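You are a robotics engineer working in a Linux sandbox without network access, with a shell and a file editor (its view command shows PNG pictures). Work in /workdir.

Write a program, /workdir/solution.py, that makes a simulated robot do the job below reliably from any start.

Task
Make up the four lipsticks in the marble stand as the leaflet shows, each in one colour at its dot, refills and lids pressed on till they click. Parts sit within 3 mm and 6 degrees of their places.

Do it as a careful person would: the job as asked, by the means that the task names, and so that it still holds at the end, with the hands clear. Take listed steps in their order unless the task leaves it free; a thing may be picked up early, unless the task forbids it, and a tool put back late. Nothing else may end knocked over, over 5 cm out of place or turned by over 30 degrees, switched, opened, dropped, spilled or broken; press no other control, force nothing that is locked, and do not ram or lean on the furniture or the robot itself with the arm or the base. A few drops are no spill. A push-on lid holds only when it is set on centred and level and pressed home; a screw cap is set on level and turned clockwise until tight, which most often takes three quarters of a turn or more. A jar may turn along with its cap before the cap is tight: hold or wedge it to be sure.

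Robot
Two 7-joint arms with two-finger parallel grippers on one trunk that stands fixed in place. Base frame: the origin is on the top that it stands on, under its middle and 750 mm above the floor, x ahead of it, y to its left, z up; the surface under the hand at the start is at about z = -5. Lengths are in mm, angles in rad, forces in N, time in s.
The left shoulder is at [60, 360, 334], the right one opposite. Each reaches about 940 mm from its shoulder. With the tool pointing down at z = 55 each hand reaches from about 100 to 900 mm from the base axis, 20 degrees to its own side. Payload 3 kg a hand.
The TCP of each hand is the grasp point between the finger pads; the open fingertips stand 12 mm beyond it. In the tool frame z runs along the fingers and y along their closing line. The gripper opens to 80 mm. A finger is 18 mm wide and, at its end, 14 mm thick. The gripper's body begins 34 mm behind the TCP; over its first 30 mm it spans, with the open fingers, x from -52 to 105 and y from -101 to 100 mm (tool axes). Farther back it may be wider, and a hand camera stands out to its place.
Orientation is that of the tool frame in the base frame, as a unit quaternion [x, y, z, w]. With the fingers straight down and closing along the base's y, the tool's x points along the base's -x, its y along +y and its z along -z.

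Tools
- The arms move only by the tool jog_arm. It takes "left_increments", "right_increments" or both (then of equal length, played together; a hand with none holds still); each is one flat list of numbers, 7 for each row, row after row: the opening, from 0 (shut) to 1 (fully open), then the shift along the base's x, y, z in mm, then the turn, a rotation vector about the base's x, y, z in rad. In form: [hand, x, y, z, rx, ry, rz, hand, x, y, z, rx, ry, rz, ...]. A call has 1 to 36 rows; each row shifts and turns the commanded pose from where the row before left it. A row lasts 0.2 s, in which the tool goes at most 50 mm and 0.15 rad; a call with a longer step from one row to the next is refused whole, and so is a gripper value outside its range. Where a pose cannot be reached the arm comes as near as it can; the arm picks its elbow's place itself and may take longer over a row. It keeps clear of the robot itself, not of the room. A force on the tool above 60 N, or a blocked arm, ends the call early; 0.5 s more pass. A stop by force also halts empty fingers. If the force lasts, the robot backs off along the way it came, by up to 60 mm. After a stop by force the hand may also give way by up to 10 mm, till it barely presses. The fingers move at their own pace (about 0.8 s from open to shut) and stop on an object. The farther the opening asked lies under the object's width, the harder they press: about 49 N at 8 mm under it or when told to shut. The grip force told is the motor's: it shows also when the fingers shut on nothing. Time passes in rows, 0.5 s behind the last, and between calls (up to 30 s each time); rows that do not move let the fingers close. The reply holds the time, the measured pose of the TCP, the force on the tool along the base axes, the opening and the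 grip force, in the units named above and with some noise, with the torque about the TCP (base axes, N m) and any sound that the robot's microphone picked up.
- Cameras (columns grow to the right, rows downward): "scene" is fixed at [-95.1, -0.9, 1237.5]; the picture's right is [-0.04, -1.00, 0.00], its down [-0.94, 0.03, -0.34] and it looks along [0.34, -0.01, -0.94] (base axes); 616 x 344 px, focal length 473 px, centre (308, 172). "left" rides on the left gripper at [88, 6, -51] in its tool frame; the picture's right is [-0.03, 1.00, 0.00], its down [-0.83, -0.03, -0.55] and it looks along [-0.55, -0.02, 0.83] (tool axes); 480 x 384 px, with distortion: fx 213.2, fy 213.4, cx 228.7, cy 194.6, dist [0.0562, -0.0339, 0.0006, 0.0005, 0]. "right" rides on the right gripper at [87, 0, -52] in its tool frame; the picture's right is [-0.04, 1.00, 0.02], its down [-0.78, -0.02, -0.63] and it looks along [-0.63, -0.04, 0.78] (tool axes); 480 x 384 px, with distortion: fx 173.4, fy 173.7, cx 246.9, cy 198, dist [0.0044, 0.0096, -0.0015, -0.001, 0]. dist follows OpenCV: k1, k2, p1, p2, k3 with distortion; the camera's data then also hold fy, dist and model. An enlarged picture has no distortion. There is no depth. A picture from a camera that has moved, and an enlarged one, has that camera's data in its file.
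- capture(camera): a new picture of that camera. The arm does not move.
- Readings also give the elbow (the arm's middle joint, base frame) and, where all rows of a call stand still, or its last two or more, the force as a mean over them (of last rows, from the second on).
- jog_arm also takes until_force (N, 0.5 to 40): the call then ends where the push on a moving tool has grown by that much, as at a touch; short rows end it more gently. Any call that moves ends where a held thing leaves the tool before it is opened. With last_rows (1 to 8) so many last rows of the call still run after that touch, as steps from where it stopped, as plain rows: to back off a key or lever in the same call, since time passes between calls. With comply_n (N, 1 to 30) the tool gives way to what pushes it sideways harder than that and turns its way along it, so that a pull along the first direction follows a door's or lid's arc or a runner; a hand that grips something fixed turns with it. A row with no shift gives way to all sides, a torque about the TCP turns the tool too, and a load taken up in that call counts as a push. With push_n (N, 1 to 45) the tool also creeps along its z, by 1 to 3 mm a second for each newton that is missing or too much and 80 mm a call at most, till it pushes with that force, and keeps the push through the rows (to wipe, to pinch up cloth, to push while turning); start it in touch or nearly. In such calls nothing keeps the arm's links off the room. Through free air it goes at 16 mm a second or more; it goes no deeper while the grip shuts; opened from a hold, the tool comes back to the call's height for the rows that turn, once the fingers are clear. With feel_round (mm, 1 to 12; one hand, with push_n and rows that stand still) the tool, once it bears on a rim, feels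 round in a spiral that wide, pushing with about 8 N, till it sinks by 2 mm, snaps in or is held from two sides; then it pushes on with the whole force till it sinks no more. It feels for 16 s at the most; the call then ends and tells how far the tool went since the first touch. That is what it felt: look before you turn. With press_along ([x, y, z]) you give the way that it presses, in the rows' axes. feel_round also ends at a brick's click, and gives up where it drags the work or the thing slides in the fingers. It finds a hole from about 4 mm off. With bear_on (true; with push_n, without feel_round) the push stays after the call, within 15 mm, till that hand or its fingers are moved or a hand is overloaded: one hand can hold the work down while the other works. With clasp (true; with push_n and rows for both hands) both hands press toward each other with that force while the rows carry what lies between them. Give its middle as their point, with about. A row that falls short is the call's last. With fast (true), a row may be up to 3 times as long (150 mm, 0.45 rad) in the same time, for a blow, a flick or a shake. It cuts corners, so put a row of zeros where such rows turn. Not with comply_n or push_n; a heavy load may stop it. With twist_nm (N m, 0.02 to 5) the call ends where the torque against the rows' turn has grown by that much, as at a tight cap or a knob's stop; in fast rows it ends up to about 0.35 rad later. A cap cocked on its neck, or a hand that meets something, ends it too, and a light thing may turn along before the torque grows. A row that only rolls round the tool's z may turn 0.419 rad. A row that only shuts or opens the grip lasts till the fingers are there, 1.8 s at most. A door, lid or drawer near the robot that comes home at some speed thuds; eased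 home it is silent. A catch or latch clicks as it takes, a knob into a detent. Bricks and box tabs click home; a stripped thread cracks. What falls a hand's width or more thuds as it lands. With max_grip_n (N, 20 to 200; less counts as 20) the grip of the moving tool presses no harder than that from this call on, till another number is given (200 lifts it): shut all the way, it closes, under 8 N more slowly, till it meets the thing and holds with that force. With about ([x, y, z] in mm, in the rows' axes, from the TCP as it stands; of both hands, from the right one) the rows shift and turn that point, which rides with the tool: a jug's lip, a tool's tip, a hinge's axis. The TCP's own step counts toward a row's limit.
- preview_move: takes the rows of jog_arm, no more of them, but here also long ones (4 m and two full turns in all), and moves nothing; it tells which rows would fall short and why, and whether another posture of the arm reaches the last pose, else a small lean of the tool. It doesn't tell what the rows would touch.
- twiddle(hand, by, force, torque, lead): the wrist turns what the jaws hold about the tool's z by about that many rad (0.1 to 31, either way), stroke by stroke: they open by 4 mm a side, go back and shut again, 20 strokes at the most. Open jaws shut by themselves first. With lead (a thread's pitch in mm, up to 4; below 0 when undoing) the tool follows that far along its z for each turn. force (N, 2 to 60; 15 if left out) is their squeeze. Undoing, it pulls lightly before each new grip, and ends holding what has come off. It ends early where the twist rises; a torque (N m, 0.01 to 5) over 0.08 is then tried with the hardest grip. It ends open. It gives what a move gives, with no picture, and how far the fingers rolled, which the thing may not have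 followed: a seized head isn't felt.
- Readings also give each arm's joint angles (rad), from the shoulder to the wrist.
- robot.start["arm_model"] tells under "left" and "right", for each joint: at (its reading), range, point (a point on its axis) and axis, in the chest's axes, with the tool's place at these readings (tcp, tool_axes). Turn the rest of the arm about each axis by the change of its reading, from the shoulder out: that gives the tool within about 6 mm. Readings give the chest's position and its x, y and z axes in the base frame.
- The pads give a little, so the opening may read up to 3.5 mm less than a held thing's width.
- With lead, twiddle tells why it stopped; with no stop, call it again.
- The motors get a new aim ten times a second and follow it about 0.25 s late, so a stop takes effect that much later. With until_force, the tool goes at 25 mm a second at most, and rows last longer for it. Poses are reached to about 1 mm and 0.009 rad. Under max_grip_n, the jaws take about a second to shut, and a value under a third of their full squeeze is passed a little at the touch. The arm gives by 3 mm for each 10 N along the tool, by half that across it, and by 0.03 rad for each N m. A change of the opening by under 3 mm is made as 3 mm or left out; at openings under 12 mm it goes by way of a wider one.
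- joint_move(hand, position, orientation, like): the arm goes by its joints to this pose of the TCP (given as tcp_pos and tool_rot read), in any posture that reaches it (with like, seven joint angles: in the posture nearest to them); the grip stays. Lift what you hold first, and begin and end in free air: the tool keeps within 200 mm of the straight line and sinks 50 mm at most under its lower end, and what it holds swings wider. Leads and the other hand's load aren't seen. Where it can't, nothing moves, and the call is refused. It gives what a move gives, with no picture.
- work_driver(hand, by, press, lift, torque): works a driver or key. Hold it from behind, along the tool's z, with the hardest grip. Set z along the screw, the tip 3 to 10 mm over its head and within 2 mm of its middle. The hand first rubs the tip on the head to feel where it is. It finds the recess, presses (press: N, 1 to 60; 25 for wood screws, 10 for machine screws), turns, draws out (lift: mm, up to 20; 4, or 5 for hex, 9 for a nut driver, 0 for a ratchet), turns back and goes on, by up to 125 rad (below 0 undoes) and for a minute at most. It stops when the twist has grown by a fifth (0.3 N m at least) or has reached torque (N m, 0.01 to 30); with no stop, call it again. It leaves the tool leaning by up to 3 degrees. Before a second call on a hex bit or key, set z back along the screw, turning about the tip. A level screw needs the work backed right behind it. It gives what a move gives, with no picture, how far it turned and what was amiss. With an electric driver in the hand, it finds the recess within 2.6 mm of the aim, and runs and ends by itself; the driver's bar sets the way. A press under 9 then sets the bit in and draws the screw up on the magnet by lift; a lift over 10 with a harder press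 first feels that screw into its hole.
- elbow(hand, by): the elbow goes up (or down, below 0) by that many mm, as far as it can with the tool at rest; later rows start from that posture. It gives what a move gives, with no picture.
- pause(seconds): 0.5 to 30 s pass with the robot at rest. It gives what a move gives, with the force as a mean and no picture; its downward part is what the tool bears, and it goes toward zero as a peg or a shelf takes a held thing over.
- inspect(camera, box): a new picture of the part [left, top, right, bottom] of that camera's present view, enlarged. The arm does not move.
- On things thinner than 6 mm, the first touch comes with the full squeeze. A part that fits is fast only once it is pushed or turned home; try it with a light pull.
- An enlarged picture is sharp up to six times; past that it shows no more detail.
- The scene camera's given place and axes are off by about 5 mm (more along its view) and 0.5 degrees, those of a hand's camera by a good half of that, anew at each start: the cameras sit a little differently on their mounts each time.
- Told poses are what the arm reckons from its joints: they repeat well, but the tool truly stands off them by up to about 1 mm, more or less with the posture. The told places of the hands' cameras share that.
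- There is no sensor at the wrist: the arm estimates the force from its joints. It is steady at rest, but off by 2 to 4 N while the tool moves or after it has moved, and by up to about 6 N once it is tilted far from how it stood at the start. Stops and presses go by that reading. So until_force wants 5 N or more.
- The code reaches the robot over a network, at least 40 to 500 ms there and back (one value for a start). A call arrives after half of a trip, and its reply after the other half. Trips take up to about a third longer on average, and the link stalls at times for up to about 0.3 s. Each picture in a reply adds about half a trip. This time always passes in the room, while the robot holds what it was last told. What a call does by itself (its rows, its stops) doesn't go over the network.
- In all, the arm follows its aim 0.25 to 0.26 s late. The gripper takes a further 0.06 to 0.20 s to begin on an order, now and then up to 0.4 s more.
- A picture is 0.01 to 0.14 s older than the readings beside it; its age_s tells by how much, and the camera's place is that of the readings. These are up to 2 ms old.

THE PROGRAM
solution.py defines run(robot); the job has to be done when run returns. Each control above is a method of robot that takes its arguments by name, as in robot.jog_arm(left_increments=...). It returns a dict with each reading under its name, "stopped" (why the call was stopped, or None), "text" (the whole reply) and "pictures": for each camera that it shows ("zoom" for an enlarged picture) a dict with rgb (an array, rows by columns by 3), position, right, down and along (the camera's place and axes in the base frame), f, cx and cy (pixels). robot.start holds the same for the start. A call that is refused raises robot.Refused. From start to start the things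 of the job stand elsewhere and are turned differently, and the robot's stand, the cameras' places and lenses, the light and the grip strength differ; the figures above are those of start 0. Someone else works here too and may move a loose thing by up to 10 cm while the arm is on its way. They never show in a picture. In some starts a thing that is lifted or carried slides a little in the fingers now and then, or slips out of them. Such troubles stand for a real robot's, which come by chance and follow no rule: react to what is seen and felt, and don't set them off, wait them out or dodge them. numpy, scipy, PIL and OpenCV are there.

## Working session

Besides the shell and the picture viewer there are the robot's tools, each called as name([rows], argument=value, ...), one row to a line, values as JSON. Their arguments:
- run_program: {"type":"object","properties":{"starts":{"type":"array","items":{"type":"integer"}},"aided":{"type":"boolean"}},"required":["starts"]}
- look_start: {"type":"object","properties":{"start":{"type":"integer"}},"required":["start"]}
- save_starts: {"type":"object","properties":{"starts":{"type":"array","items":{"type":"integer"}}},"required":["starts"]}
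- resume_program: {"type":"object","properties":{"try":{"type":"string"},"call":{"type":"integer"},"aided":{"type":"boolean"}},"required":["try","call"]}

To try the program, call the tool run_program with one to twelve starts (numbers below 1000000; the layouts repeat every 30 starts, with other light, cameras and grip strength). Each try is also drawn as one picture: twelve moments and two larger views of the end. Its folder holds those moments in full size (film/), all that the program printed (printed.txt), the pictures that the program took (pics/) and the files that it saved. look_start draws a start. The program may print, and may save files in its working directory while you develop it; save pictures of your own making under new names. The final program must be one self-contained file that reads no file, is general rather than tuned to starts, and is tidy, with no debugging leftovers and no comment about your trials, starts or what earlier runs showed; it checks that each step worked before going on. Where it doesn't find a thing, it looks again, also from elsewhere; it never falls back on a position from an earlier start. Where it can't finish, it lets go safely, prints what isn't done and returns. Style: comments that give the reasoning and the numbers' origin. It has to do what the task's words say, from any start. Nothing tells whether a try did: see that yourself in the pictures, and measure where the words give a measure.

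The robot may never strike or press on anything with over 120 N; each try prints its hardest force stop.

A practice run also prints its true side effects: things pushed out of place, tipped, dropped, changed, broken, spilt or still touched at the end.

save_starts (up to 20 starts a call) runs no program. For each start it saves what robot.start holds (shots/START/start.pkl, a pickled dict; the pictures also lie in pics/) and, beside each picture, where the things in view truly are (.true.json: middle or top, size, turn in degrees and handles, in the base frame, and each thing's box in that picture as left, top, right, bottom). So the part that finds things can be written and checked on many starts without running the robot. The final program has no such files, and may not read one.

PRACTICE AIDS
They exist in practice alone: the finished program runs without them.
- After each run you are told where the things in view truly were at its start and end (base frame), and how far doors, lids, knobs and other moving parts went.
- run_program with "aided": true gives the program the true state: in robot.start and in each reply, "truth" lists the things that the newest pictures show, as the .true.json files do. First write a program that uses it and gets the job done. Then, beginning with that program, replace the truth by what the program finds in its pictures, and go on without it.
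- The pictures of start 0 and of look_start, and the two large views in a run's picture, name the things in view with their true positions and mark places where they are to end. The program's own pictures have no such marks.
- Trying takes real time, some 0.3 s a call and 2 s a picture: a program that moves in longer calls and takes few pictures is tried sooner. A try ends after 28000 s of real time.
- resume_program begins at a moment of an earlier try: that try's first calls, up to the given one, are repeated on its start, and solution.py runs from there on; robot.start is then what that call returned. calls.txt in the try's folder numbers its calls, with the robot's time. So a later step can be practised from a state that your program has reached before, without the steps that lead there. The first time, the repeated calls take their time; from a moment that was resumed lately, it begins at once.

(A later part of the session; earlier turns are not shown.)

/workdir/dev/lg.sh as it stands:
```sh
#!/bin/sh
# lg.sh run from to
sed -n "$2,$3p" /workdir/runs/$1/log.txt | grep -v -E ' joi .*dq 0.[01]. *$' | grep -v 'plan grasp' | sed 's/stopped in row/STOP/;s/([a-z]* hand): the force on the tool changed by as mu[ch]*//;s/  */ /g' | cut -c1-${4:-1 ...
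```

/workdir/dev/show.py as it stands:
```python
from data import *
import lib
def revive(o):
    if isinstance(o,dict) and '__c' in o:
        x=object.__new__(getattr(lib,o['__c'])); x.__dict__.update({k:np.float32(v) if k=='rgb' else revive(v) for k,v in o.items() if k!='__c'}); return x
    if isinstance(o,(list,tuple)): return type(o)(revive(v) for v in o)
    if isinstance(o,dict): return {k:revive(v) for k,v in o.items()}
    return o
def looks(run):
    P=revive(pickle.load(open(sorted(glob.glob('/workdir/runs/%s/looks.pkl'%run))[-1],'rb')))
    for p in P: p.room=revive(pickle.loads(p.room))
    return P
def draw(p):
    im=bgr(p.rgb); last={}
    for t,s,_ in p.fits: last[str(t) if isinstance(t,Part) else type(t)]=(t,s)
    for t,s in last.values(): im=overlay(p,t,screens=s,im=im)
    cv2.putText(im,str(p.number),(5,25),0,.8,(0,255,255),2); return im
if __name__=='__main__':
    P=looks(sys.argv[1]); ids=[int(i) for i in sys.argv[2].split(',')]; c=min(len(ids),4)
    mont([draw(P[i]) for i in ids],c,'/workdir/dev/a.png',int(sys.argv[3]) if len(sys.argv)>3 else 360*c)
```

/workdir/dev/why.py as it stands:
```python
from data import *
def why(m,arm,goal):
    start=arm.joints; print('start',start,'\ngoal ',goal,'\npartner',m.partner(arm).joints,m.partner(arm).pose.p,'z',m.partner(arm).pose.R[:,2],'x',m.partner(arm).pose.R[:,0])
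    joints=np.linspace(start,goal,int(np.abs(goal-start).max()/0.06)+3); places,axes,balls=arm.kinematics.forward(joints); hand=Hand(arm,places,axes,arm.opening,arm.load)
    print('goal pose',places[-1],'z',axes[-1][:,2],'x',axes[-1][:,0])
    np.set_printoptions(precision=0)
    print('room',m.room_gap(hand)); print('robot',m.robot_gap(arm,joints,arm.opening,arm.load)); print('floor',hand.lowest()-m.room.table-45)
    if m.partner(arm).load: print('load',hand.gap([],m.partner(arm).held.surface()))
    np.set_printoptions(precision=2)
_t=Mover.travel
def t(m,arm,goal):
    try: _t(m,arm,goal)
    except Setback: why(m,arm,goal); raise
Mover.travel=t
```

```bash
cd /workdir/dev; ./lg.sh 039_start19 736 760 190; ./lg.sh 039_start19 793 823 190;  ./lg.sh 039_start19 516 545 190
```

```text
 #486 755s jog l [373.5 -56.6 135.9] F [0.4 1.7 0.1] o 30.8 
 #487 756s jog l [365.6 -41. 171.3] F [ 0.5 1. -0.2] o 30.8 
INSERT right
 see_seat right
 fit pic101 pink lid sup 0.95 d [ 0. 0. -0.3] rot [-0. 0.1 0. ]
 fit pic101 Stand sup 0.84 d [ 0.2 0.2 -0. ] rot [ 0. -0. 0.]
 fit pic101 pink refill sup 0.76 d [0.1 0.1 0. ] rot [0. 0. 0.]
 #494 767s jog r [336. -14.4 122.5] F [ 0.1 0.3 -1.3] o 21.9 
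 #495 768s jog r [335.6 -14.1 115.8] F [ 0.2 0.6 -0.9] o 21.9 
 #496 773s jog r [336.1 -14.1 73.7] F [ 0.4 1.8 -1.1] o 21.9 STOP 19 heard: snap
 #497 774s jog r [336. -14.1 73.7] F [ 0.5 1.8 -1.2] o 32.0 
COME_OFF right ('lid', 2)
 #498 775s jog r [336. -13.7 81.8] F [-0.9 0.1 -0.8] o 32.0 
 fit pic102 pink lid sup 0.74 d [ 0.4 -0.2 -0. ] rot [ 0.1 -0.1 -0. ]
 fit pic102 pink lid sup 0.45 d [-5.5 1. -0.1] rot [ 0.2 1.5 -0. ]
 #500 777s jog r [335.5 -14.6 133.2] F [-1. 1. -3.7] o 32.0 
 check_home right ('lid', 2)
 fit pic103 Stand sup 0.90 d [ 0.1 -0. 0. ] rot [ 0. -0. -0.]
 fit pic103 pink lid sup 0.66 d [ 0.2 0.3 -0.1] rot [0. 0. 0.]
 #524 820s jog l [292.9 -57.2 137.8] F [-0.1 0.6 0. ] o 30.9 
 #525 821s jog l [288.4 -48.2 177.2] F [ 1.8 0.7 -1.1] o 30.9 
INSERT right
 see_seat right
 fit pic106 purple lid sup 0.99 d [-0.1 -0.1 0.4] rot [-0. -0.2 -0. ]
 fit pic106 Stand sup 0.89 d [-0.2 -0.2 -0.1] rot [0. 0. 0.]
 fit pic106 purple refill sup 0.67 d [-0. 0.5 0. ] rot [0. 0. 0.]
 #531 830s jog r [312.9 -57. 123.8] F [ 0.6 1.1 -0.1] o 22.1 
 #532 832s jog r [313.3 -56.8 116.9] F [-0.5 -0.1 -2.2] o 22.1 
 #533 836s jog r [313.6 -56.7 75. ] F [0.8 0.9 0.7] o 22.1 STOP 19 
 #534 838s jog r [313.5 -56.7 75. ] F [ 1. 1. -0.6] o 32.1 
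COME_OFF right ('lid', 3)
 #535 839s jog r [313.4 -56.7 82.7] F [ 1. 1.8 -0.4] o 32.1 
 fit pic107 purple lid sup 0.98 d [-0.5 0.6 0.2] rot [ 0.2 -1.8 0. ]
 fit pic107 purple lid sup 0.49 d [ 5.7 1.6 -0.2] rot [ 1.8 -1.2 0. ]
 #537 840s jog r [313.3 -57.1 101.5] F [ 0.6 1.7 -1.3] o 32.1 
 #538 842s jog r [312.5 -57. 101.7] F [ 0.8 1.7 -1.2] o 0.0 
 #539 844s jog r [313.6 -56.3 92.9] F [-0.3 0.4 0.3] o 0.0 STOP 6 heard: snap
PRESS right
 #540 845s jog r [313.4 -57.2 101.3] F [ 0. 0.4 -1.5] o 0.0 
 #541 846s jog r [313.4 -57.2 101.3] F [ 0.2 0.5 -1.6] o 32.0 
 #542 847s jog r [313.4 -57.4 133.7] F [-1.3 1. -2.2] o 32.0 
 check_home right ('lid', 3)
 fit pic108 Stand sup 0.87 d [ 0.3 0.3 -0.1] rot [ 0. -0. 0.]
 fit pic108 purple lid sup 0.77 d [-0.1 0.5 0.7] rot [-0.1 -0.3 0. ]
INSERT left
 see_seat left
 fit pic75 purple refill sup 0.89 d [-0. -0.2 0.2] rot [-0.1 -0. 0. ]
 fit pic75 Stand sup 0.77 d [0.1 0. 0.7] rot [ 0. -0. -0.1]
 fit pic75 purple case sup 0.67 d [-0.6 0.3 0. ] rot [0. 0. 0.]
 #337 534s jog l [314. -54.2 77.2] F [-0.5 4.2 1.4] o 15.8 
 #338 535s jog l [313.2 -54. 70.5] F [0. 1.8 0.4] o 15.8 
 #339 538s jog l [314.4 -54. 52.1] F [-0.2 2.3 0.5] o 15.8 STOP 9 
PRESS left
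 #340 539s jog l [314.2 -53.9 52. ] F [-0.7 1.6 4.4] o 15.8 
 #341 541s jog l [314.2 -54.4 51.9] F [0.1 2.8 9.2] o 15.8 
 #342 542s jog l [314.4 -55.2 51.5] F [-0.1 3.6 14.8] o 15.8 
 #343 544s jog l [314.5 -55.4 51.4] F [-0.4 3.5 19. ] o 15.8 
 #344 545s jog l [314.8 -55.7 51.4] F [-1.4 5.1 24.2] o 15.8 
 #345 546s jog l [314.9 -55.7 51.3] F [-2.1 6.1 27. ] o 15.8 
 #346 548s jog l [315.3 -55.5 50.4] F [-3.8 7.1 30.3] o 15.8 heard: snap
 #347 549s jog l [314.2 -54.2 50.7] F [ 1.1 -0.4 3.1] o 15.8 
 #348 550s jog l [313.9 -53.6 50.3] F [0.6 1.9 0.1] o 26.9 
COME_OFF left ('refill', 3)
 #349 552s jog l [313.8 -53.5 57.7] F [1. 0.5 0.5] o 26.9 
 fit pic76 purple refill sup 0.67 d [-0.6 -0.3 -0.1] rot [ 0.1 -0.2 0. ]
 fit pic76 purple refill sup 0.25 d [-0.3 -0.4 -0. ] rot [ 0.5 -0.1 0. ]
 #351 554s jog l [313.7 -53.7 111.8] F [1.5 1.1 0.9] o 26.9 
 check_home left ('refill', 3)
 fit pic77 Stand sup 0.87 d [ 0.1 -0.1 0.2] rot [ 0. -0. 0.1]
 fit pic77 purple refill sup 0.71 d [-0. 0.3 -1. ] rot [ 0. 0. -0.]
PICK ('refill', 1)
```

View /workdir/runs/039_start19/film.png

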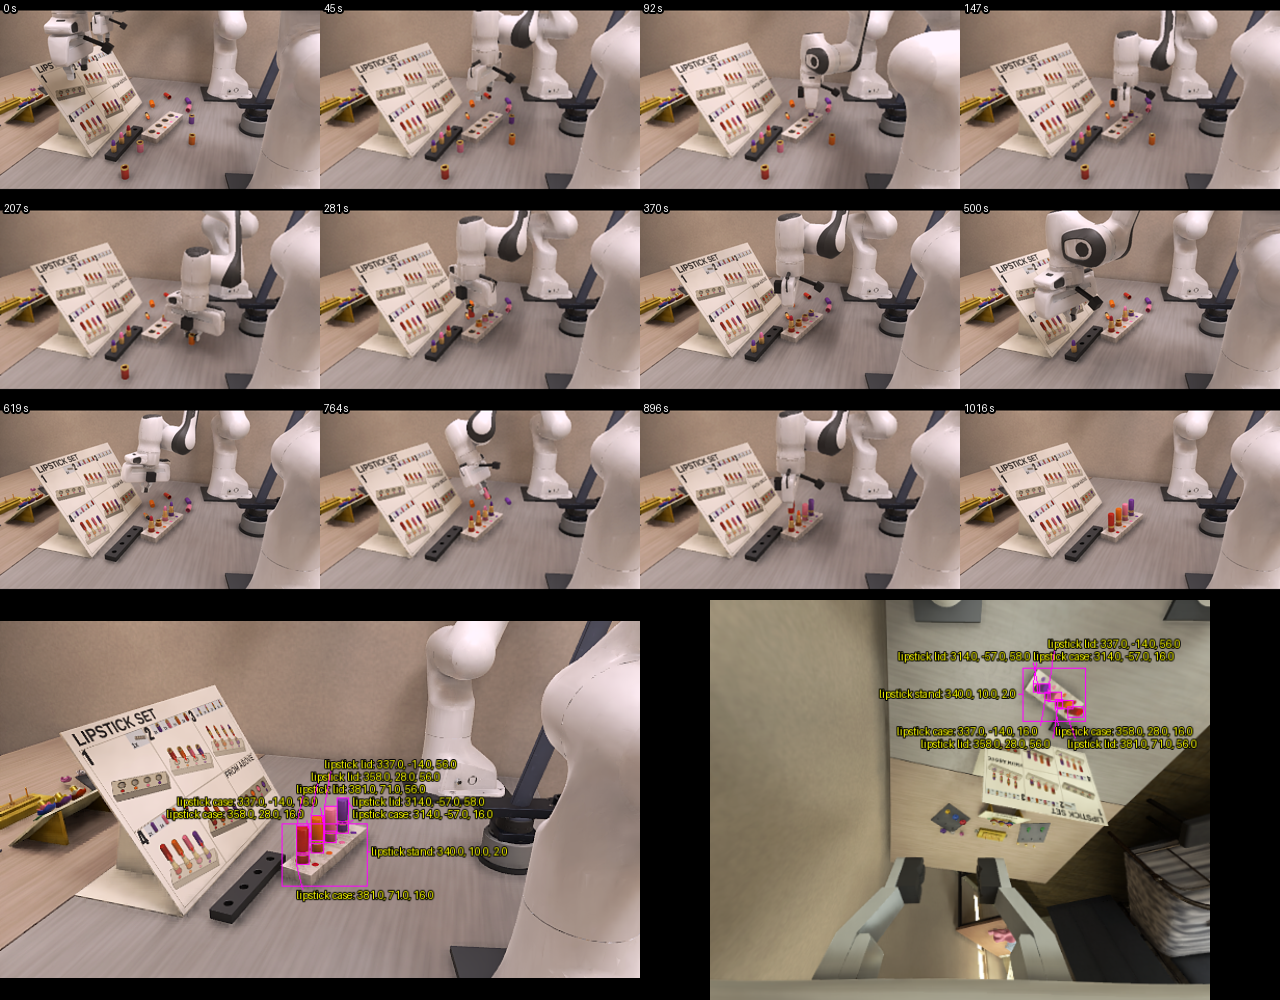

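```bash
cd /workdir/dev; sed -n '812,816p' ../runs/039_start19/log.txt; sed -n '537,542p' ../runs/039_start19/calls.txt | cut -c1-400; cat dbg.py | head -70; cat presses.py
```

```text
   #537 840s jog r [313.3 -57.1 101.5] F [ 0.6  1.7 -1.3] o 32.1  
   #538 842s jog r [312.5 -57.  101.7] F [ 0.8  1.7 -1.2] o 0.0  
   #539 844s jog r [313.6 -56.3  92.9] F [-0.3  0.4  0.3] o 0.0  stopped in row 6 (right hand): the force on the tool changed by as muc heard: snap
PRESS right
   #540 845s jog r [313.4 -57.2 101.3] F [ 0.   0.4 -1.5] o 0.0  
537 840.3 s jog_arm
538 841.8 s jog_arm
539 843.6 s jog_arm
540 844.7 s jog_arm
541 846.1 s jog_arm
542 847.3 s jog_arm


# ---- development logging (not part of the final program)
import pickle, time, traceback
_LOG = open('log.txt', 'w', buffering=1); _PICS = []; _J = {}; _N = [0]
np.set_printoptions(precision=1, suppress=True, linewidth=200)
def _log(*a): print(*a, file=_LOG)
_call = Link.call
def _c(self, control, **k):
    _N[0] += 1
    try: r = _call(self, control, **k)
    except Setback as e: _log('   #%d REFUSED' % _N[0], e); raise
    h = k.get('hand') or next((x[:-11] for x in k if x.endswith('_increments')), None)
    if h:
        extra = [l[:150] for l in r['text'].splitlines() if l.startswith('heard') or 'reach' in l or 'short' in l]
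        dq = ' dq %.2f' % np.abs(np.array(r[h + '_joint angles']) - k['like']).max() if 'like' in k else ''
        _log('   #%d %.0fs %s %s' % (_N[0], r['clock'], control[:3], h[0]), np.array(r[h + '_tcp_pos']), 'F', np.array(r[h + '_force']), 'o', r[h + '_opening'], dq, (r['stopped'] or '')[:70], *extra)
    return r
Link.call = _c
_take = Camera.take
def _t(self, *a, **k):
    p = _take(self, *a, **k); p.fits = []; p.number = len(_PICS); p.cam = self.name; p.call = _N[0]
    room = _J['job'].room; p.room = pickle.dumps(_plain(room)); _PICS.append(p); return p
Camera.take = _t
def _plain(o):
    if isinstance(o, (Pose, Box, Part, Stand, Rack, Leaflet, Room, Picture)):
        return {'__c': type(o).__name__, **{k: _plain(np.uint8(np.clip(v, 0, 255)) if k == 'rgb' else v) for k, v in vars(o).items()}}
    if isinstance(o, (list, tuple)): return type(o)(_plain(v) for v in o)
    if isinstance(o, dict): return {k: _plain(v) for k, v in o.items()}
    return o
_fit = fit
def fit(thing, picture, slack, reach=4.0, screens=(), axes=np.eye(3)):
    r = _fit(thing, picture, slack, reach, screens, axes)
    if hasattr(picture, 'fits'):
        picture.fits.append((r[0], list(screens), thing))
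        _log('  fit pic%d' % picture.number, thing if isinstance(thing, Part) else type(thing).__name__, 'sup %.2f' % r[1], 'd', (r[0].middle - thing.middle) @ axes, 'rot', np.degrees(turn_between(thing.pose.R, r[0].pose.R)) @ axes)
    return r
def _wrap(cls, name):
    f = getattr(cls, name)
    def g(self, *a, **k):
        t = time.process_time(); show = lambda v: v.hand if isinstance(v, Arm) else str(v)[:60] if isinstance(v, (Part, tuple, Setback, np.ndarray, set)) else ''
        if cls is not Planner: _log(name.upper() if cls is Job else ' ' + name, *map(show, a))
        r = f(self, *a, **k)
        if cls is Planner: _log('  plan', name, *map(show, a), '->', 'none' if r is None else '%s cost %.1f w %.1f o %.1f z %s x %s' % (r.arm.hand, r.cost, r.width, r.opening, r.poses[0].R[:, 2], r.poses[0].R[:, 0]) if isinstance(r, Option) else 'ok', '%.1fs' % (time.process_time() - t))
        if name == 'note_parts': _log('    ', '; '.join('%s %s %s' % (p, p.middle.round().astype(int), p.axis) for p in map(self.room.loose.get, r) if p))
        return r
    setattr(cls, name, g)
for _n in 'nudge pick put_down hand_over insert recover make_room press come_off'.split(): _wrap(Job, _n)
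for _n in 'note_parts survey look_round look_closely see_seat check_home touch_stand'.split(): _wrap(Eyes, _n)
for _n in 'nudge grasp handover free_place view'.split(): _wrap(Planner, _n)
_init = Job.__init__
def _i(self, robot): _J['job'] = self; _init(self, robot)
Job.__init__ = _i
_run = run
def run(robot):
    try: _run(robot)
    except Exception: _log(traceback.format_exc()); raise
    finally: pickle.dump(_plain(_PICS), open('looks.pkl', 'wb'))
import glob,re,sys
for f in sorted(sum([glob.glob('/workdir/runs/%s_*/log.txt'%a) for a in sys.argv[1:]],[])):
    L=open(f).read().splitlines(); out=[]
    def val(s):
        v=[list(map(float,m.split())) for m in re.findall(r'\[([^\]]*)\]',s)[:2]]; return v[0][2],v[1][2],float(re.search(r' o ([\d.]+)',s).group(1))
    for i,l in enumerate(L):
        if l.startswith('PRESS'):
            rows=[val(L[i-1])]; j=i+1
            if 'snap' not in L[i-1]:
                while L[j].strip().startswith('#'):
                    rows.append(val(L[j])); j+=1
                    if 'snap' in L[j-1]: break
            out.append('%.0f:%.0fN/%.1f'%(rows[0][2],max(r[1] for r in rows),rows[0][0]-min(r[0] for r in rows)))
    print(f[14:25],*out)
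```

```bash
cd /workdir/dev; grep -h -E "heard: " ../runs/03[589]_*/log.txt | sed 's/.*heard: //' | sort | uniq -c; grep -n -E "o 0.0 .*heard: snap" ../runs/03[3-9]_*/log.txt | sed 's/stopped in row/STOP/;s/([a-z]* hand): the force on the tool changed by as mu[ch]*//;s/  */ /g' | cut -c9-150 | grep STOP
```

```text
    152 snap
      7 thud
038_start59/log.txt:688: #415 599s jog r [356.2 -43.4 103.8] F [ 0. -1.1 1.7] o 0.0 STOP 6 heard: snap
038_start75/log.txt:735: #480 760s jog r [308.1 -43.1 102.4] F [0.4 2. 0.7] o 0.0 STOP 6 heard: snap
039_start0/log.txt:987: #683 1268s jog r [ 352.7 -100.6 94.7] F [ 0.7 0.8 -1.5] o 0.0 STOP 6 heard: snap
039_start19/log.txt:814: #539 844s jog r [313.6 -56.3 92.9] F [-0.3 0.4 0.3] o 0.0 STOP 6 heard: snap
039_start21/log.txt:681: #447 657s jog r [331.5 59.9 95.1] F [-0.4 0.7 -0.5] o 0.0 STOP 6 heard: snap
```

```bash
cd /workdir; cat > solution.py <<'E'
import numpy as np
def run(robot):
    def tr(tag):
        r = robot.capture(camera="right")
        print(tag, [(t["name"], np.round(t["centre"],2).tolist(), t.get("tilt")) for t in r["truth"] if abs(t["centre"][1]+57)<15 and abs(t["centre"][0]-314)<15])
    def jog(g,dz,n=2,**k):
        r = robot.jog_arm(right_increments=[g,0,0,dz/n,0,0,0]*n+[g,0,0,0,0,0,0]*2,**k)
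        print(dz, r["right_tcp_pos"], r["right_force"], r["stopped"], [l for l in r["text"].splitlines() if "heard" in l])
    print(robot.start["text"])
    tr("a")
    for i in range(8):
        jog(0,-2)
        if i in (1,3,7): tr("p")
    jog(0,25,5)
    tr("b")
E
```

```text
(no output)
```

resume_program(try="039_start19", call=539, aided=true)

```text
start 19: the program ran to its end; ended at 858 s after 14 calls; force stops 0; side effects: the hand isn't clear of purple lid; picture: runs/040_start19/film.png
truly, at the start (base frame, mm): lipstick stand middle [339.0, 16.0, 2.0], turned -116.0 degrees; lipstick case middle [431.0, 286.0, 8.0], turned 167.0 degrees; lipstick case middle [240.0, 110.0, 8.0], turned -75.0 degrees; lipstick case middle [407.0, 164.0, 8.0], turned 151.0 degrees; lipstick case middle [232.0, -36.0, 8.0], turned -81.0 degrees; lipstick refill middle [455.0, 107.0, 24.0], turned -40.0 degrees; lipstick lid middle [338.0, -293.0, 2.0], turned -59.0 degrees; lipstick refill middle [411.0, -67.0, -1.0], turned -72.0 degrees; lipstick lid middle [404.0, -189.0, 2.0], turned 103.0 degrees; lipstick refill middle [469.0, 153.0, 24.0], turned -7.0 degrees; lipstick lid middle [237.0, -152.0, 2.0], turned -102.0 degrees; lipstick refill middle [482.0, 199.0, 24.0], turned 7.0 degrees; lipstick lid middle [237.0, -233.0, 2.0], turned 104.0 degrees; leaflet middle [599.0, -21.0, 130.0], turned -102.0 degrees; refill rack middle [462.0, 130.0, 0.0], turned -107.0 degrees; small petal ring middle [868.0, -379.0, 12.0], turned 123.0 degrees
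truly, at the end (base frame, mm): lipstick stand middle [340.0, 10.0, 2.0], turned -118.0 degrees; lipstick case middle [380.0, 71.0, 16.0], turned -59.0 degrees; lipstick case middle [358.0, 28.0, 16.0], turned -133.0 degrees; lipstick case middle [337.0, -14.0, 16.0], turned -26.0 degrees; lipstick case middle [314.0, -57.0, 16.0], turned -22.0 degrees; lipstick refill middle [380.0, 71.0, 45.0], turned 46.0 degrees; lipstick lid middle [338.0, -293.0, 2.0], turned -59.0 degrees; lipstick refill middle [358.0, 28.0, 45.0], turned -175.0 degrees; lipstick lid middle [404.0, -189.0, 2.0], turned 103.0 degrees; lipstick refill middle [337.0, -14.0, 45.0], turned 143.0 degrees; lipstick lid middle [337.0, -14.0, 56.0], turned 150.0 degrees; lipstick refill middle [314.0, -57.0, 45.0], turned 29.0 degrees; lipstick lid middle [315.0, -57.0, 58.0], turned -165.0 degrees; refill rack middle [461.0, 130.0, 0.0], turned -107.0 degrees; leaflet middle [599.0, -21.0, 130.0], turned -102.0 degrees
clock: 843.6
left_tcp_pos: [400.1, 322.8, 619.6]
left_tool_rot: [0.0, 1.0, 0.001, -0.001]
left_force: [2.0, 1.7, 1.5]
left_torque: [-0.19, 0.37, -0.11]
left_opening: 30.9
left_grip_force: 0.1
left_joint angles: [0.12, -0.548, -0.007, 1.855, -0.005, 1.838, 0.113]
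left_elbow: [-34.0, 372.0, 646.9]
right_tcp_pos: [313.5, -56.1, 92.8]
right_tool_rot: [0.991, 0.131, 0.002, -0.002]
right_force: [-0.3, 0.4, 0.3]
right_torque: [-0.16, -0.03, 0.14]
right_opening: 0.0
right_grip_force: 36.1
right_joint angles: [0.344, 0.11, 0.494, 2.737, -0.169, 0.307, -2.409]
right_elbow: [148.1, -287.1, 640.0]
right joints allow a turn about the tool's z of: [4.538, -1.92]
chest position: [0.0, -0.3, 334.2]
chest axes: [[1.0, 0.0, 0.0], [0.0, 1.0, 0.0], [0.0, 0.0, 1.0]]
heard: snap
stopped in row 6 (right hand): the force on the tool changed by as much as was asked; the commanded pose now lies on the row's line, as far along as the tool got
a [('lipstick case', [314.0, -57.0, 16.0], 0), ('lipstick refill', [314.0, -57.0, 45.0], 0), ('lipstick lid', [314.0, -57.0, 58.0], 0)]
-2 [313.9, -55.9, 92.6] [-0.4, 0.7, 5.2] None []
-2 [313.9, -56.0, 92.5] [-0.3, 1.2, 10.7] None []
p [('lipstick case', [314.0, -57.0, 15.0], 0), ('lipstick refill', [314.0, -57.0, 45.0], 0), ('lipstick lid', [314.0, -57.0, 57.0], 0)]
-2 [314.5, -55.7, 92.3] [-0.5, 0.6, 17.0] None []
-2 [314.6, -55.0, 92.1] [-1.4, -0.4, 24.5] None []
p [('lipstick case', [314.0, -57.0, 15.0], 1), ('lipstick refill', [314.0, -56.0, 45.0], 1), ('lipstick lid', [315.0, -56.0, 57.0], 1)]
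-2 [314.6, -55.0, 92.0] [-1.7, -0.8, 30.2] None []
-2 [314.9, -54.6, 92.0] [-2.9, -2.3, 36.9] None []
-2 [314.9, -54.3, 92.0] [-3.2, -3.0, 40.2] None []
-2 [315.1, -54.5, 92.0] [-4.1, -3.4, 46.6] None []
p [('lipstick case', [315.0, -57.0, 15.0], 1), ('lipstick refill', [315.0, -56.0, 45.0], 2), ('lipstick lid', [315.0, -55.0, 57.0], 2)]
25 [313.0, -57.2, 101.6] [0.8, 0.6, -1.3] None []
b [('lipstick case', [314.0, -57.0, 16.0], 0), ('lipstick refill', [314.0, -57.0, 45.0], 0), ('lipstick lid', [315.0, -57.0, 58.0], 0)]
```

```bash
cd /workdir/dev; ./lg.sh 039_start2 1190 1430 170 | grep -v -E '^ #' | cut -c1-210 | head -120
```

```text
DROP red lid [ 479.8 -202.5 87.1]
DROPPED []
RECOVER the red lid has slipped out of the left hand
 survey
 note_parts 
 pink lid [403 72 11] [ 0.6 -0.8 0. ]
 look_round (170, 120)
 plan view [170. 120. -0.9] (210, 280) [2.1 3.9 2.6 1.8] -> right cost 0.2 w 0.0 o 32.9 z [-0. -0. -1.] x [ 0.5 -0.9 0. ] 0.0s
 note_parts 
 
 look_round (170, -120)
 plan view [ 170. -120. -0.9] (210, 280) [1. 2.4 5.2 0.5] -> left cost 0.3 w 0.0 o 40.0 z [-0. -0. -1.] x [ 0.7 -0.7 0. ] 0.0s
 note_parts 
 
 look_round (400, 0)
 plan view [400. 0. -0.9] (210, 280) [0.8 1.6 1. 4.7] -> left cost 0.2 w 0.0 o 40.0 z [-0. -0. -1.] x [ 0. 1. -0.] 0.0s
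 note_parts 
 pink lid [403 72 11] [ 0.6 -0.8 0. ]
 look_round (400, 250)
 plan view [400. 250. -0.9] (210, 280) [0. 5.8 4.5 0.3] -> right cost 0.2 w 0.0 o 32.9 z [-0. -0. -1.] x [-1. 0. 0.] 0.0s
 note_parts 
 
 look_round (400, -250)
 plan view [ 400. -250. -0.9] (210, 280) [1.6 3.9 6. 5.5] -> left cost 0.2 w 0.0 o 40.0 z [-0. -0. -1.] x [ 0.7 0.7 -0. ] 0.0s
 note_parts 
 
 look_round (260, -400)
 plan view [ 260. -400. -0.9] (210, 280) [5.5 1. 3.9 2.9] -> left cost 0.1 w 0.0 o 40.0 z [-0. -0. -1.] x [ 0.7 0.7 -0. ] 0.0s
 note_parts 
 
 look_round (260, 420)
 plan view [260. 420. -0.9] (210, 280) [0.5 1.8 5.2 3.9] -> right cost 0.5 w 0.0 o 32.9 z [-0. -0. -1.] x [ 0.3 -1. 0. ] 0.0s
 note_parts 
 
 look_round (580, -330)
 plan view [ 580. -330. -0.9] (210, 280) [1.6 2.9 3.1 0.5] -> right cost 0.3 w 0.0 o 32.9 z [-0. -0. -1.] x [-0. -1. 0.] 0.0s
 note_parts 
 
 look_round (580, 400)
 plan view [580. 400. -0.9] (210, 280) [1.6 5.8 4.2 2.6] -> left cost 0.2 w 0.0 o 40.0 z [-0. -0. -1.] x [-0.9 0.5 0. ] 0.0s
 note_parts 
 
 look_round (80, 150)
 plan view [ 80. 150. -0.9] (210, 280) [4.5 1. 3.7 5. ] -> none 0.2s
 plan view [ 80. 150. -0.9] (210, 280) [0. 0.3 0.5 0.8 1. 1.3 1.6 1.8 2.1 2.4 2.6 2.9 3.1 3.4 3.7 -> right cost 1.0 w 0.0 o 32.9 z [-0. -0. -1.] x [ 0.9 -0.5 0. ] 0.6s
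 note_parts 
 
 look_round (80, -150)
 plan view [ 80. -150. -0.9] (210, 280) [6. 3.1 3.4 1.8] -> left cost 0.9 w 0.0 o 40.0 z [-0. -0. -1.] x [ 1. 0.3 -0. ] 0.2s
 note_parts 
 
 survey
 note_parts 
 pink lid [403 72 11] [ 0.6 -0.8 0. ]
 look_round (170, 120)
 plan view [170. 120. -0.9] (210, 280) [2.1 3.1 0.8 3.9] -> right cost 0.2 w 0.0 o 32.9 z [-0. -0. -1.] x [ 0.5 -0.9 0. ] 0.0s
 note_parts 
 
 look_round (170, -120)
 plan view [ 170. -120. -0.9] (210, 280) [4.2 1. 5.5 0.3] -> left cost 0.2 w 0.0 o 40.0 z [-0. -0. -1.] x [ 0.5 0.9 -0. ] 0.0s
 note_parts 
 
 look_round (400, 0)
 plan view [400. 0. -0.9] (210, 280) [3.4 3.9 0.8 4.2] -> left cost 0.1 w 0.0 o 40.0 z [-0. -0. -1.] x [ 1. 0.3 -0. ] 0.0s
 note_parts 
 pink lid [404 71 11] [ 0.6 -0.8 0. ]
 look_round (400, 250)
 plan view [400. 250. -0.9] (210, 280) [2.9 5. 5.2 0.8] -> left cost 0.1 w 0.0 o 40.0 z [-0. -0. -1.] x [ 1. -0.3 0. ] 0.0s
 note_parts 
 pink lid [404 71 11] [ 0.6 -0.8 0. ]
 look_round (400, -250)
 plan view [ 400. -250. -0.9] (210, 280) [5.8 6. 3.1 0.3] -> left cost 0.2 w 0.0 o 40.0 z [-0. -0. -1.] x [ 1. -0. 0.] 0.0s
 note_parts 
 
 look_round (260, -400)
 plan view [ 260. -400. -0.9] (210, 280) [4.2 3.9 4.5 5. ] -> left cost 0.1 w 0.0 o 40.0 z [-0. -0. -1.] x [ 0.5 0.9 -0. ] 0.0s
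 note_parts 
 
 look_round (260, 420)
 plan view [260. 420. -0.9] (210, 280) [1.6 4.5 5.8 0.8] -> right cost 0.9 w 0.0 o 32.9 z [-0. -0. -1.] x [-0. -1. 0.] 0.1s
 note_parts 
 
 look_round (580, -330)
 plan view [ 580. -330. -0.9] (210, 280) [0.5 4.5 1.6 1. ] -> right cost 0.2 w 0.0 o 32.9 z [-0. -0. -1.] x [-0.9 -0.5 0. ] 0.0s
 note_parts 
 red lid [ 469 -203 23] [ 0. 0. -1.]
PICK ('lid', 0)
 look_closely left ('lid', 0)
 note_parts 
 
 fit pic259 red lid sup 0.70 d [0.2 0.6 0. ] rot [-0.2 0.2 -0. ]
HAND_OVER left
 plan handover left -> none 3.8s
PUT_DOWN left
 plan free_place left -> left cost 0.6 w 22.1 o 34.1 z [-0. 0. -1.] x [-1. 0. 0.] 0.0s
PICK ('lid', 0)
 look_closely left ('lid', 0)
 note_parts 
 
 fit pic260 red lid sup 0.73 d [ 0.1 -0.1 0. ] rot [-0.1 -0.3 -0. ]
HAND_OVER left
 plan handover left -> none 3.8s
PUT_DOWN left
 plan free_place left -> left cost 0.4 w 22.1 o 34.1 z [ 0. 0. -1.] x [-1. 0. -0.] 0.0s
PICK ('lid', 0)
 look_closely left ('lid', 0)
 note_parts 
 
 fit pic261 red lid sup 0.75 d [ 0.2 -0.4 0. ] rot [-0.1 -0.3 0. ]
HAND_OVER left
 plan handover left -> none 3.8s
PUT_DOWN left
 plan free_place left -> left cost 0.4 w 22.1 o 34.1 z [-0. 0. -1.] x [-1. 0. 0.] 0.0s
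```

```bash
cd /workdir/dev; cat src/60*; cat mock.py dbgplan.py
```

```text
# ------------------------------------------------------------ finding things


class TopView(Picture):
    """Pictures from one place, joined and seen as by a camera there that looks straight down."""

    def __init__(self, pictures, low, high, z, cell):
        eye = pictures[0].pose.p
        rows, columns = np.int32((np.array(high) - low)[:2] / cell)
        super().__init__(np.zeros((rows, columns, 3), np.float32), (eye[2] - z) / cell,
                         np.array([high[1] - eye[1], high[0] - eye[0]]) / cell, Pose(eye, frame(-UP, [0, -1, 0])))
        self.cell, self.valid = cell, np.zeros((rows, columns), bool)
        self.grid = np.stack(np.meshgrid(np.arange(columns), np.arange(rows)), axis=-1)
        places = self.on_level(self.grid, z)
        for picture in pictures:
            seen, rgb = self.mask(picture.shows, z), picture.sample(picture.project(places))
            shared = seen & self.valid
            if shared.sum() > 100:   # each picture has its own exposure
                rgb *= np.median((self.rgb[shared] + 1) / (rgb[shared] + 1))
            self.rgb[seen], self.valid[seen] = rgb[seen], True
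        if self.valid.any():
            self.rgb[~self.valid] = np.median(self.rgb[self.valid][::7], axis=0)
        self.value = self.rgb.max(axis=-1)
        self.level = np.median(self.value[::4, ::4])
        stride = int(10 / cell)
        self.table_light = cv2.resize(ndimage.percentile_filter(self.value[::stride, ::stride], 45, 21), (columns, rows)) + 1
        self.like = likeness(self.rgb, self.table_light)

    def mask(self, test, z):
        """A test of places on the level z, for all pixels (worked out for every third)."""
        coarse = test(self.on_level(self.grid[::3, ::3] + 1, z))
        return np.kron(coarse, np.ones((3, 3), bool))[:self.size[1], :self.size[0]]

    def blobs(self, mask, least, most):
        """Patches with an area (mm^2) between the bounds, the largest first, each as its pixels."""
        labels = ndimage.label(mask)[0]
        patches = [np.argwhere(labels[window] == k + 1)[:, ::-1] + [window[1].start, window[0].start]
                   for k, window in enumerate(ndimage.find_objects(labels))]
        return sorted((p for p in patches if least < len(p) * self.cell ** 2 < most), key=len, reverse=True)


def find_stand(view, room):
    """Any two coloured dots at a multiple of the pitch suggest a stand; its other dots and its holes confirm it."""
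    known = room.stand
    top = known.pose.p[2] if known else room.table + Stand.SIZE[2]
    tinted = view.like[..., :4].sum(axis=-1)
    spots = [view.on_level(blob.mean(axis=0), top) for blob in view.blobs(tinted > 0.3, 50, 330)]
    guesses = []
    for (a, b), (i, j) in itertools.product(itertools.permutations(spots, 2), itertools.combinations(range(4), 2)):
        scale = np.linalg.norm(b - a) / (Stand.DOTS[j, 0] - Stand.DOTS[i, 0])
        if not 0.85 < scale < 1.15:
            continue
        axes = frame(UP, b - a)
        pose = Pose((a + b) / 2 - axes @ (Stand.DOTS[i] + Stand.DOTS[j]) * scale / 2, axes)
        if known:   # its size then tells its distance
            pose.p, scale = view.pose.p + (pose.p - view.pose.p) * known.scale / scale, known.scale
        dots, holes, marble = (view.sample(view.project(pose.world((centres[:, None] + radius * ROUND) * scale)))
                               for centres, radius in ((Stand.DOTS, 5), (Stand.HOLES, 6), (Stand.HOLES, 19)))
        like = likeness(dots, view.level).mean(axis=1)
        colours = known.colours if known else max(itertools.permutations(range(4)),
                                                  key=lambda order: like[range(4), order].sum())
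        # Whether it is empty or filled, a hole is darker than the marble in its green.
        darker = ramp(holes[..., 1].mean(axis=1) / np.percentile(marble[..., 1], 70), 0.95, 0.6)
        guesses.append((like[range(4), colours].sum() + darker.sum(), Stand(pose, scale, colours)))
    for score, stand in sorted(guesses, key=lambda guess: -guess[0])[:3]:
        stand, support = fit(stand, view, (9, 9, 9, 0, 0, 0.05), 3.0, [stand.seat(*key) for key in room.seated])
        if score > (4.5 if known else 6.4) and support > 0.3:
            return stand
    return None


def find_leaflet(view, room):
    """The leaflet's foot is the nearest sharp, straight line that is much longer than stand or rack."""
    light = np.log(view.value + 10)
    yaws, across, ahead = np.radians(np.arange(-30, 30, 0.3)), np.arange(-480.0, 480, 4), np.arange(250.0, 700)
    flat = np.stack(np.meshgrid(ahead, across, [room.table + 3], indexing="ij"), axis=-1)[:, :, 0]
    sharpness = np.abs(ndimage.gaussian_filter(light, (0.8, 1.5), order=(1, 0))) / view.cell
    sharpness[~ndimage.binary_erosion(view.valid, iterations=4)] = 0
    lined = np.array([cv2.remap(sharpness, np.float32(view.project(flat @ turn(UP * yaw).T)), None, cv2.INTER_LINEAR)
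                      for yaw in yaws])
    lined = ramp(ndimage.maximum_filter1d(lined, 3, axis=1), 0.02, 0.05)
    share = ndimage.uniform_filter1d(lined, 90, axis=2, mode="constant")   # over 360 mm
    at_yaw, at_ahead, at_across = np.nonzero(share > max(0.93 * share.max(), 0.7))
    if not len(at_yaw):
        return None
    middles = ahead[at_ahead] * np.cos(yaws[at_yaw]) - across[at_across] * np.sin(yaws[at_yaw])
    k = int(np.median(at_yaw[middles < middles.min() + 40]))
    row = at_ahead[at_yaw == k].min() + 2
    # The printed frame runs along just above the foot; with it, the line's ends stand out from things beside it.
    along = np.minimum(lined[k, row - 2:row + 3].max(axis=0), lined[k, row + 6:row + 18].max(axis=0))
    gain = np.cumsum(along - 0.5)
    first, last = np.unravel_index(np.argmax(np.triu(gain - gain[:, None])), (len(gain),) * 2)
    # The line is that of the shadow, 4 mm before the board's edge, which is 4 mm off the table.
    foot = turn(UP * yaws[k]) @ [ahead[row] + 4, (across[first] + across[last]) / 2 + 2, room.table + 4]
    return Leaflet(Pose(foot, turn(UP * (yaws[k] - np.pi / 2))), across[last] - across[first] + 4)


def table_in(view, room):
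    """The pixels that show the table, and neither the leaflet's drawings nor the room beyond."""
    blank = 30.0   # the leaflet has no drawings up to this height
    return view.valid & view.mask(
        lambda places: (room.tabletop().distance(places) < blank) & ~room.leaflet.box.hides(view.pose.p, places),
        room.table + blank)


def find_rack(view, room):
    """The rack is the dark block of its size: its outline is tried at all places and turns."""
    scale = room.stand.scale
    near = room.rack.pose.p if room.rack else room.leaflet.pose.world([0, -60, 0])
    near = np.array([*near[:2], room.table + Rack.SIZE[2] * scale / 2])
    light = np.log(view.value + 10)
    slopes = np.dstack([ndimage.gaussian_filter(light, 0.7 / view.cell, order=order) for order in ((0, 1), (1, 0))])
    # All sharp edges count alike, and the soft ones of shadows not at all.
    slopes = unit(slopes) * ramp(np.linalg.norm(slopes, axis=-1, keepdims=True) / view.cell, 0.03, 0.07)
    slopes[~view.valid | view.mask(lambda places: np.linalg.norm(places - near, axis=-1) > 400, near[2])] = 0
    stride, half = round(1.6 / view.cell), 100
    slopes = np.float32(cv2.GaussianBlur(slopes, (0, 0), 2.5 / view.cell))[::stride, ::stride]
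    slopes = np.pad(slopes, ((half, half), (half, half), (0, 0)))
    guesses = []
    for yaw in np.radians(np.arange(0, 180, 2.5)):
        rack = Rack(Pose(near, turn(UP * yaw)), scale)
        points, normals, _ = rack.outline(view)
        offsets = np.round((view.project(rack.pose.world(points)) - view.project(near)) / stride)
        kernel = np.zeros((2 * half + 1, 2 * half + 1, 2), np.float32)
        kernel[tuple(np.int32(np.clip(offsets + half, 0, 2 * half)).T[::-1])] = normals
        _, score, _, at = cv2.minMaxLoc(cv2.matchTemplate(slopes, kernel, cv2.TM_CCORR))
        guesses.append((score, rack.at(Pose(view.on_level(np.array(at) * stride, near[2]), rack.pose.R))))
    score, rack = max(guesses, key=lambda guess: guess[0])
    rack, support = fit(rack, view, (5, 5, 0, 0, 0, 0.05), 7.0, [room.stand.box])
    return rack if support > 0.4 else None


def resting_ways(place, room):
    """How a part may rest near a place: (kind, axis, height of its middle, sunk, hole or None, odds)."""
    scale, stand = room.stand.scale, room.stand
    floors = [(room.table, 1.0)] + [(thing.box.pose.p[2] + thing.box.half[2], 0.9) for thing in (stand, room.rack)
                                    if thing and thing.box.distance(place) < 40]
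    for kind in KINDS:
        part = Part(kind, 0, None, scale)
        for floor, odds in floors:
            yield kind, UP, floor + part.length / 2, 0.0, None, odds
            if kind != "refill":
                yield kind, -UP, floor + part.length / 2, 0.0, None, odds * 0.95
            for axis in ROUND:
                yield kind, axis, floor + part.radius, 0.0, None, odds
        holes = [(stand.seat(kind, colour).pose.p, stand.pose.p[2] + SEATS["lid"] * scale * (kind != "case"))
                 for colour in range(4) if (kind, colour) not in room.seated
                 and (kind == "case" or ("case", colour) in room.seated)]
        if kind == "refill" and room.rack:
            holes += [(foot, room.table + Rack.SIZE[2] * scale) for foot in room.rack.pose.world(Rack.FLOORS * scale)]
        for foot, rim in holes:
            if np.linalg.norm(foot - place) < 130:
                yield kind, UP, foot[2] + part.length / 2, rim - foot[2], foot, 1.05


def explain(view, evidence, colour, blob, room):
    """The parts that could make a coloured blob, as (score, share of the best possible score, part, sunk)."""
    half, play = int(85 / view.cell), int(18 / view.cell)
    spot = blob.mean(axis=0)
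    corner = np.int32(spot) - half
    windows = {look: cv2.getRectSubPix(evidence[colour if look == TINT else look], (2 * (half + play) + 1,) * 2,
                                       tuple(np.float64(corner + half))) for look in (TINT, GOLD, BLACK)}
    windows[PLAIN] = np.maximum(windows[TINT], -0.1)   # a bore shows the part's colour, or is dark
    blocks, guesses = room.blocks(), []
    for kind, axis, z, sunk, hole, odds in resting_ways(view.on_level(spot, room.table + 25), room):
        part = Part(kind, colour, None, room.stand.scale)
        tint_at = part.length * (0.82 if kind == "refill" else 0.5)
        foot = view.on_level(spot, z + axis[2] * (tint_at - part.length / 2)) - axis * tint_at
        part.pose = Pose(foot, frame_about(axis))
        canvas = part.paint(view, corner, (2 * half + 1,) * 2, sunk)
        x, y, width, height = cv2.boundingRect(np.uint8(canvas >= 0))
        canvas = canvas[y:y + height, x:x + width]
        scores = sum(cv2.matchTemplate(window[y:y + height + 2 * play, x:x + width + 2 * play],
                                       np.float32(canvas == look), cv2.TM_CCORR) for look, window in windows.items())
        _, score, _, at = cv2.minMaxLoc(scores)
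        part.pose = part.pose.shifted(view.on_level(spot + at - play, z) - view.on_level(spot, z))
        if hole is not None:
            possible = np.linalg.norm(part.pose.p - hole) < 9
        else:
            under = part.middle - UP * (part.length / 2 if axis[2] else part.radius)
            possible = (min(box.distance(under + 6 * UP) for box in blocks) > 0
                        and min(under[2] - room.table, *(box.distance(under) for box in blocks)) < 2)
        if possible and not room.leaflet.box.hides(view.pose.p, part.middle, -2.0):
            guesses.append((score * odds, score / np.isin(canvas, (TINT, GOLD)).sum(), part, sunk))
    return sorted(guesses, key=lambda guess: -guess[0])


def find_parts(view, room):
    """The loose parts in a view, as {key: (part, how sure)}: each blob gets the part that explains it best."""
    stand, eye = room.stand, view.pose.p
    ignored = ~table_in(view, room)
    known = np.zeros(view.valid.shape, np.uint8)
    for part in room.seated_parts():
        known |= part.paint(view, (0, 0), known.shape, stand.pose.p[2] - part.pose.p[2]) >= 0
    for spot in Stand.DOTS:
        cv2.fillConvexPoly(known, np.int32(view.project(stand.pose.world((spot + Stand.DOT_RADIUS * ROUND) * stand.scale))), 1)
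    fringe = cv2.getStructuringElement(cv2.MORPH_ELLIPSE, (2 * int(2.5 / view.cell) + 1,) * 2)
    ignored |= cv2.dilate(known, fringe) > 0

    # A pixel speaks for a look that it is like and against one that it is not. Glints, above all
    # narrow ones, may be gold, and where stand or rack are seen, they may be hiding the rest of a part.
    tinted, glint = view.like[..., :4].sum(axis=-1), ramp(view.value / view.table_light, 1.1, 1.35)
    glint += glint - ndimage.grey_opening(glint, int(9 / view.cell))
    evidence = [1.3 * view.like[..., colour] + 0.4 * tinted - 0.7 for colour in range(4)]
    evidence.append(np.minimum(1.7 * view.like[..., GOLD] + 0.8 * glint * (1 - tinted) - 0.7, 1))
    evidence.append(0.8 * view.like[..., BLACK] - 0.3)
    for block in filter(None, (stand, room.rack)):
        covered = view.mask(lambda places: block.box.hides(eye, places), room.table)
        evidence[BLACK][covered] = 0
        for plane in evidence:
            plane[covered] = np.maximum(plane[covered], -0.15)

    found = {}
    blobs = [(colour, blob) for colour in range(4) for blob in view.blobs(
        ndimage.binary_opening((view.like[..., colour] > 0.5) & ~ignored, iterations=int(1.2 / view.cell)), 22, 9000)]
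    while blobs:
        blobs.sort(key=lambda entry: len(entry[1]))
        colour, blob = blobs.pop()
        for plane in evidence:
            plane[ignored] = -0.1
        guesses = [guess for guess in explain(view, evidence, colour, blob, room) if guess[1] > 0.18]
        rivals = []
        for score, share, part, sunk in guesses:
            if score > 0.8 * guesses[0][0] and len(rivals) < 5 and not any(
                    part.kind == rival.kind and part.axis @ rival.axis > 0.8 for _, _, rival, _ in rivals):
                part, support = fit(part, view, (3, 3, 0, 0, 0, 0.1), 3.0, room.blocks() + room.seated_parts())
                rivals.append((score / guesses[0][0] + 0.7 * support, share + support, part, sunk))
        if not rivals:
            continue
        _, sureness, part, sunk = max(rivals, key=lambda rival: rival[0])
        if sureness < 0.85:
            continue
        if sureness > found.get(part.key, (None, 0))[1]:
            found[part.key] = part, sureness
        ignored |= cv2.dilate(np.uint8(part.paint(view, (0, 0), known.shape, sunk) >= 0), fringe) > 0
        blobs = [(c, b[~ignored[b[:, 1], b[:, 0]]]) for c, b in blobs + [(colour, blob)]]
        blobs = [(c, b) for c, b in blobs if 22 < len(b) * view.cell ** 2 and len(b) < len(blob)]
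    return found
from why import *
class FakeLink:
    def __init__(s,n): s.start=pickle.load(open(f'/workdir/shots/{n%30}/start.pkl','rb')); s.readings=dict(s.start); s.sounds=[]; s.n=0
    def call(s,c,**k):
        if c=='capture': return s.start
        if c=='joint_move':
            h=k['hand']; s.n+=1; s.readings.update({h+'_tcp_pos':k['position'],h+'_tool_rot':k['orientation'],h+'_joint angles':k['like']})
        return dict(stopped=None,text='')
def rig(n,room):
    link=FakeLink(n); arms=[Arm(link,h) for h in HANDS]; m=Mover(arms,room)
    for a in arms: a.take_posture(m.parked(a))
    return link,arms,m,Planner(m)
def put(arm,pose):
    Q=arm.kinematics.postures(pose); arm.take_posture(Q[np.argmin(np.linalg.norm(Q-arm.joints,axis=1))])
if __name__=='__main__':
  import time
  V=os.environ.get('V')
  for n in [int(a) for a in sys.argv[1:]] or STARTS:
    room=pickle.load(open('rooms.pkl','rb'))[n]; room.leaflet=room.leaflet.at(room.leaflet.pose)
    link,arms,m,pl=rig(n,room); job=object.__new__(Job); job.room=room; job.planner=pl; job.setbacks=collections.Counter(); out=[]; t0=time.time()
    for kind in KINDS:
        while (keys:=[k for k in room.loose if k[0]==kind]):
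            key=job.next_part(keys); part=room.loose[key]; o=pl.grasp(part)
            if not o:
                g=pl.nudge(part); out.append(f'NOGRASP {part} nudge {g and g.poses[-1].p-g.poses[1].p}')
                if g and len(out)<18: room.loose[key]=part.at(part.pose.shifted(g.poses[-1].p-g.poses[1].p))
                else: del room.loose[key]
                continue
            a=o.arm; link.readings[a.hand+'_opening']=o.opening; m.go(o); del room.loose[key]
            a.load=as_load(part,o.poses[1]); a.load_width=link.readings[a.hand+'_opening']=o.grip.span; put(a,o.poses[-1]); s=f'{kind[0]}{key[1]}{a.hand[0].upper()}{o.cost:.1f}'+('E' if o.grip.squeeze<200 else '')
            if not held_by_top(a.load):
                h=pl.handover(a)
                if not h:
                    f=pl.free_place(a); m.go(f); room.loose[key]=a.load.at(f.poses[1]@a.load.pose); a.load=None; out.append(s+'>down'); 
                    if len(out)>20: break
                    continue
                b=m.partner(a); link.readings[b.hand+'_opening']=36; m.travel(a,h[0]); m.travel(b,h[1]); put(b,backed(b.pose,-HOVER)); b.load=a.held.at(b.pose.inverse()@a.held.pose); a.load=None; s+='h%d'%a.pose.p[2]; put(a,backed(a.pose,40)); a=b
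            i=pl.insertion(a,a.load); m.go(i); a.load=None; room.seated.add(key); put(a,i.poses[2].shifted(60*UP)); out.append(s+'/%.1f'%i.cost); V and print(out[-1],link.n,'%.0fs'%(time.time()-t0),flush=True)
        room.seated|={(kind,c) for c in range(4)}
    print(n,*out,'moves',link.n,'%.0fs'%(time.time()-t0))
from show import *
from mock import rig,put
import time
def room_of(run,i=-1):
    f='/workdir/dev/room_%s_%d.pkl'%(run,i)
    if not os.path.exists(f): pickle.dump(looks(run)[i].room,open(f,'wb'))
    r=pickle.load(open(f,'rb')); r.leaflet=r.leaflet.at(r.leaflet.pose); return r
def desc(o): return 'none' if not o else '%s cost %.1f w %.1f o %.1f z %s x %s'%(o.arm.hand,o.cost,o.width,o.opening,o.poses[0].R[:,2],o.poses[0].R[:,0])
def reasons(m,part,grips):
    C=collections.Counter(); best=[]
    for g in grips:
        for arm in m.arms:
            poses=[backed(g.pose,HOVER),*(g.pose.shifted(l*UP) for l in (0,20,75))]
            gap=m.room_gap(Hand(arm,[p.p for p in poses],[p.R for p in poses],g.span+9),[part.key])
            if gap.min()<1: C[arm.hand,'room',int(gap.argmin())]+=1; continue
            Q=[arm.kinematics.postures(p) for p in poses]
            if not all(map(len,Q)): C[arm.hand,'ik']+=1; continue
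            st=max(arm.kinematics.strain(q).min() for q in Q)
            rg=min(m.robot_gap(arm,q[::3],g.span+9,None,m.parked(m.partner(arm))).max() for q in Q)
            C[arm.hand,'robot' if rg<2 else 'ok?']+=1; best.append((round(rg,1),round(st,1),round(gap.min(),1),arm.hand,g.pose.R[:,2].round(2).tolist(),g.pose.R[:,0].round(2).tolist()))
    print(dict(C)); [print('  ',*b) for b in sorted(best)[::-1][:5]]
if __name__=='__main__':
  for run,key in (('023_start27',('case',3)),('023_start10',('lid',2))):
    room=room_of(run); link,arms,m,pl=rig(int(run.split('start')[1]),room); part=room.loose[key]; print(run,part,part.middle,part.axis)
    reasons(m,part,list((standing_grips if abs(part.axis[2])>.7 else crosswise_grips)(part)))
```

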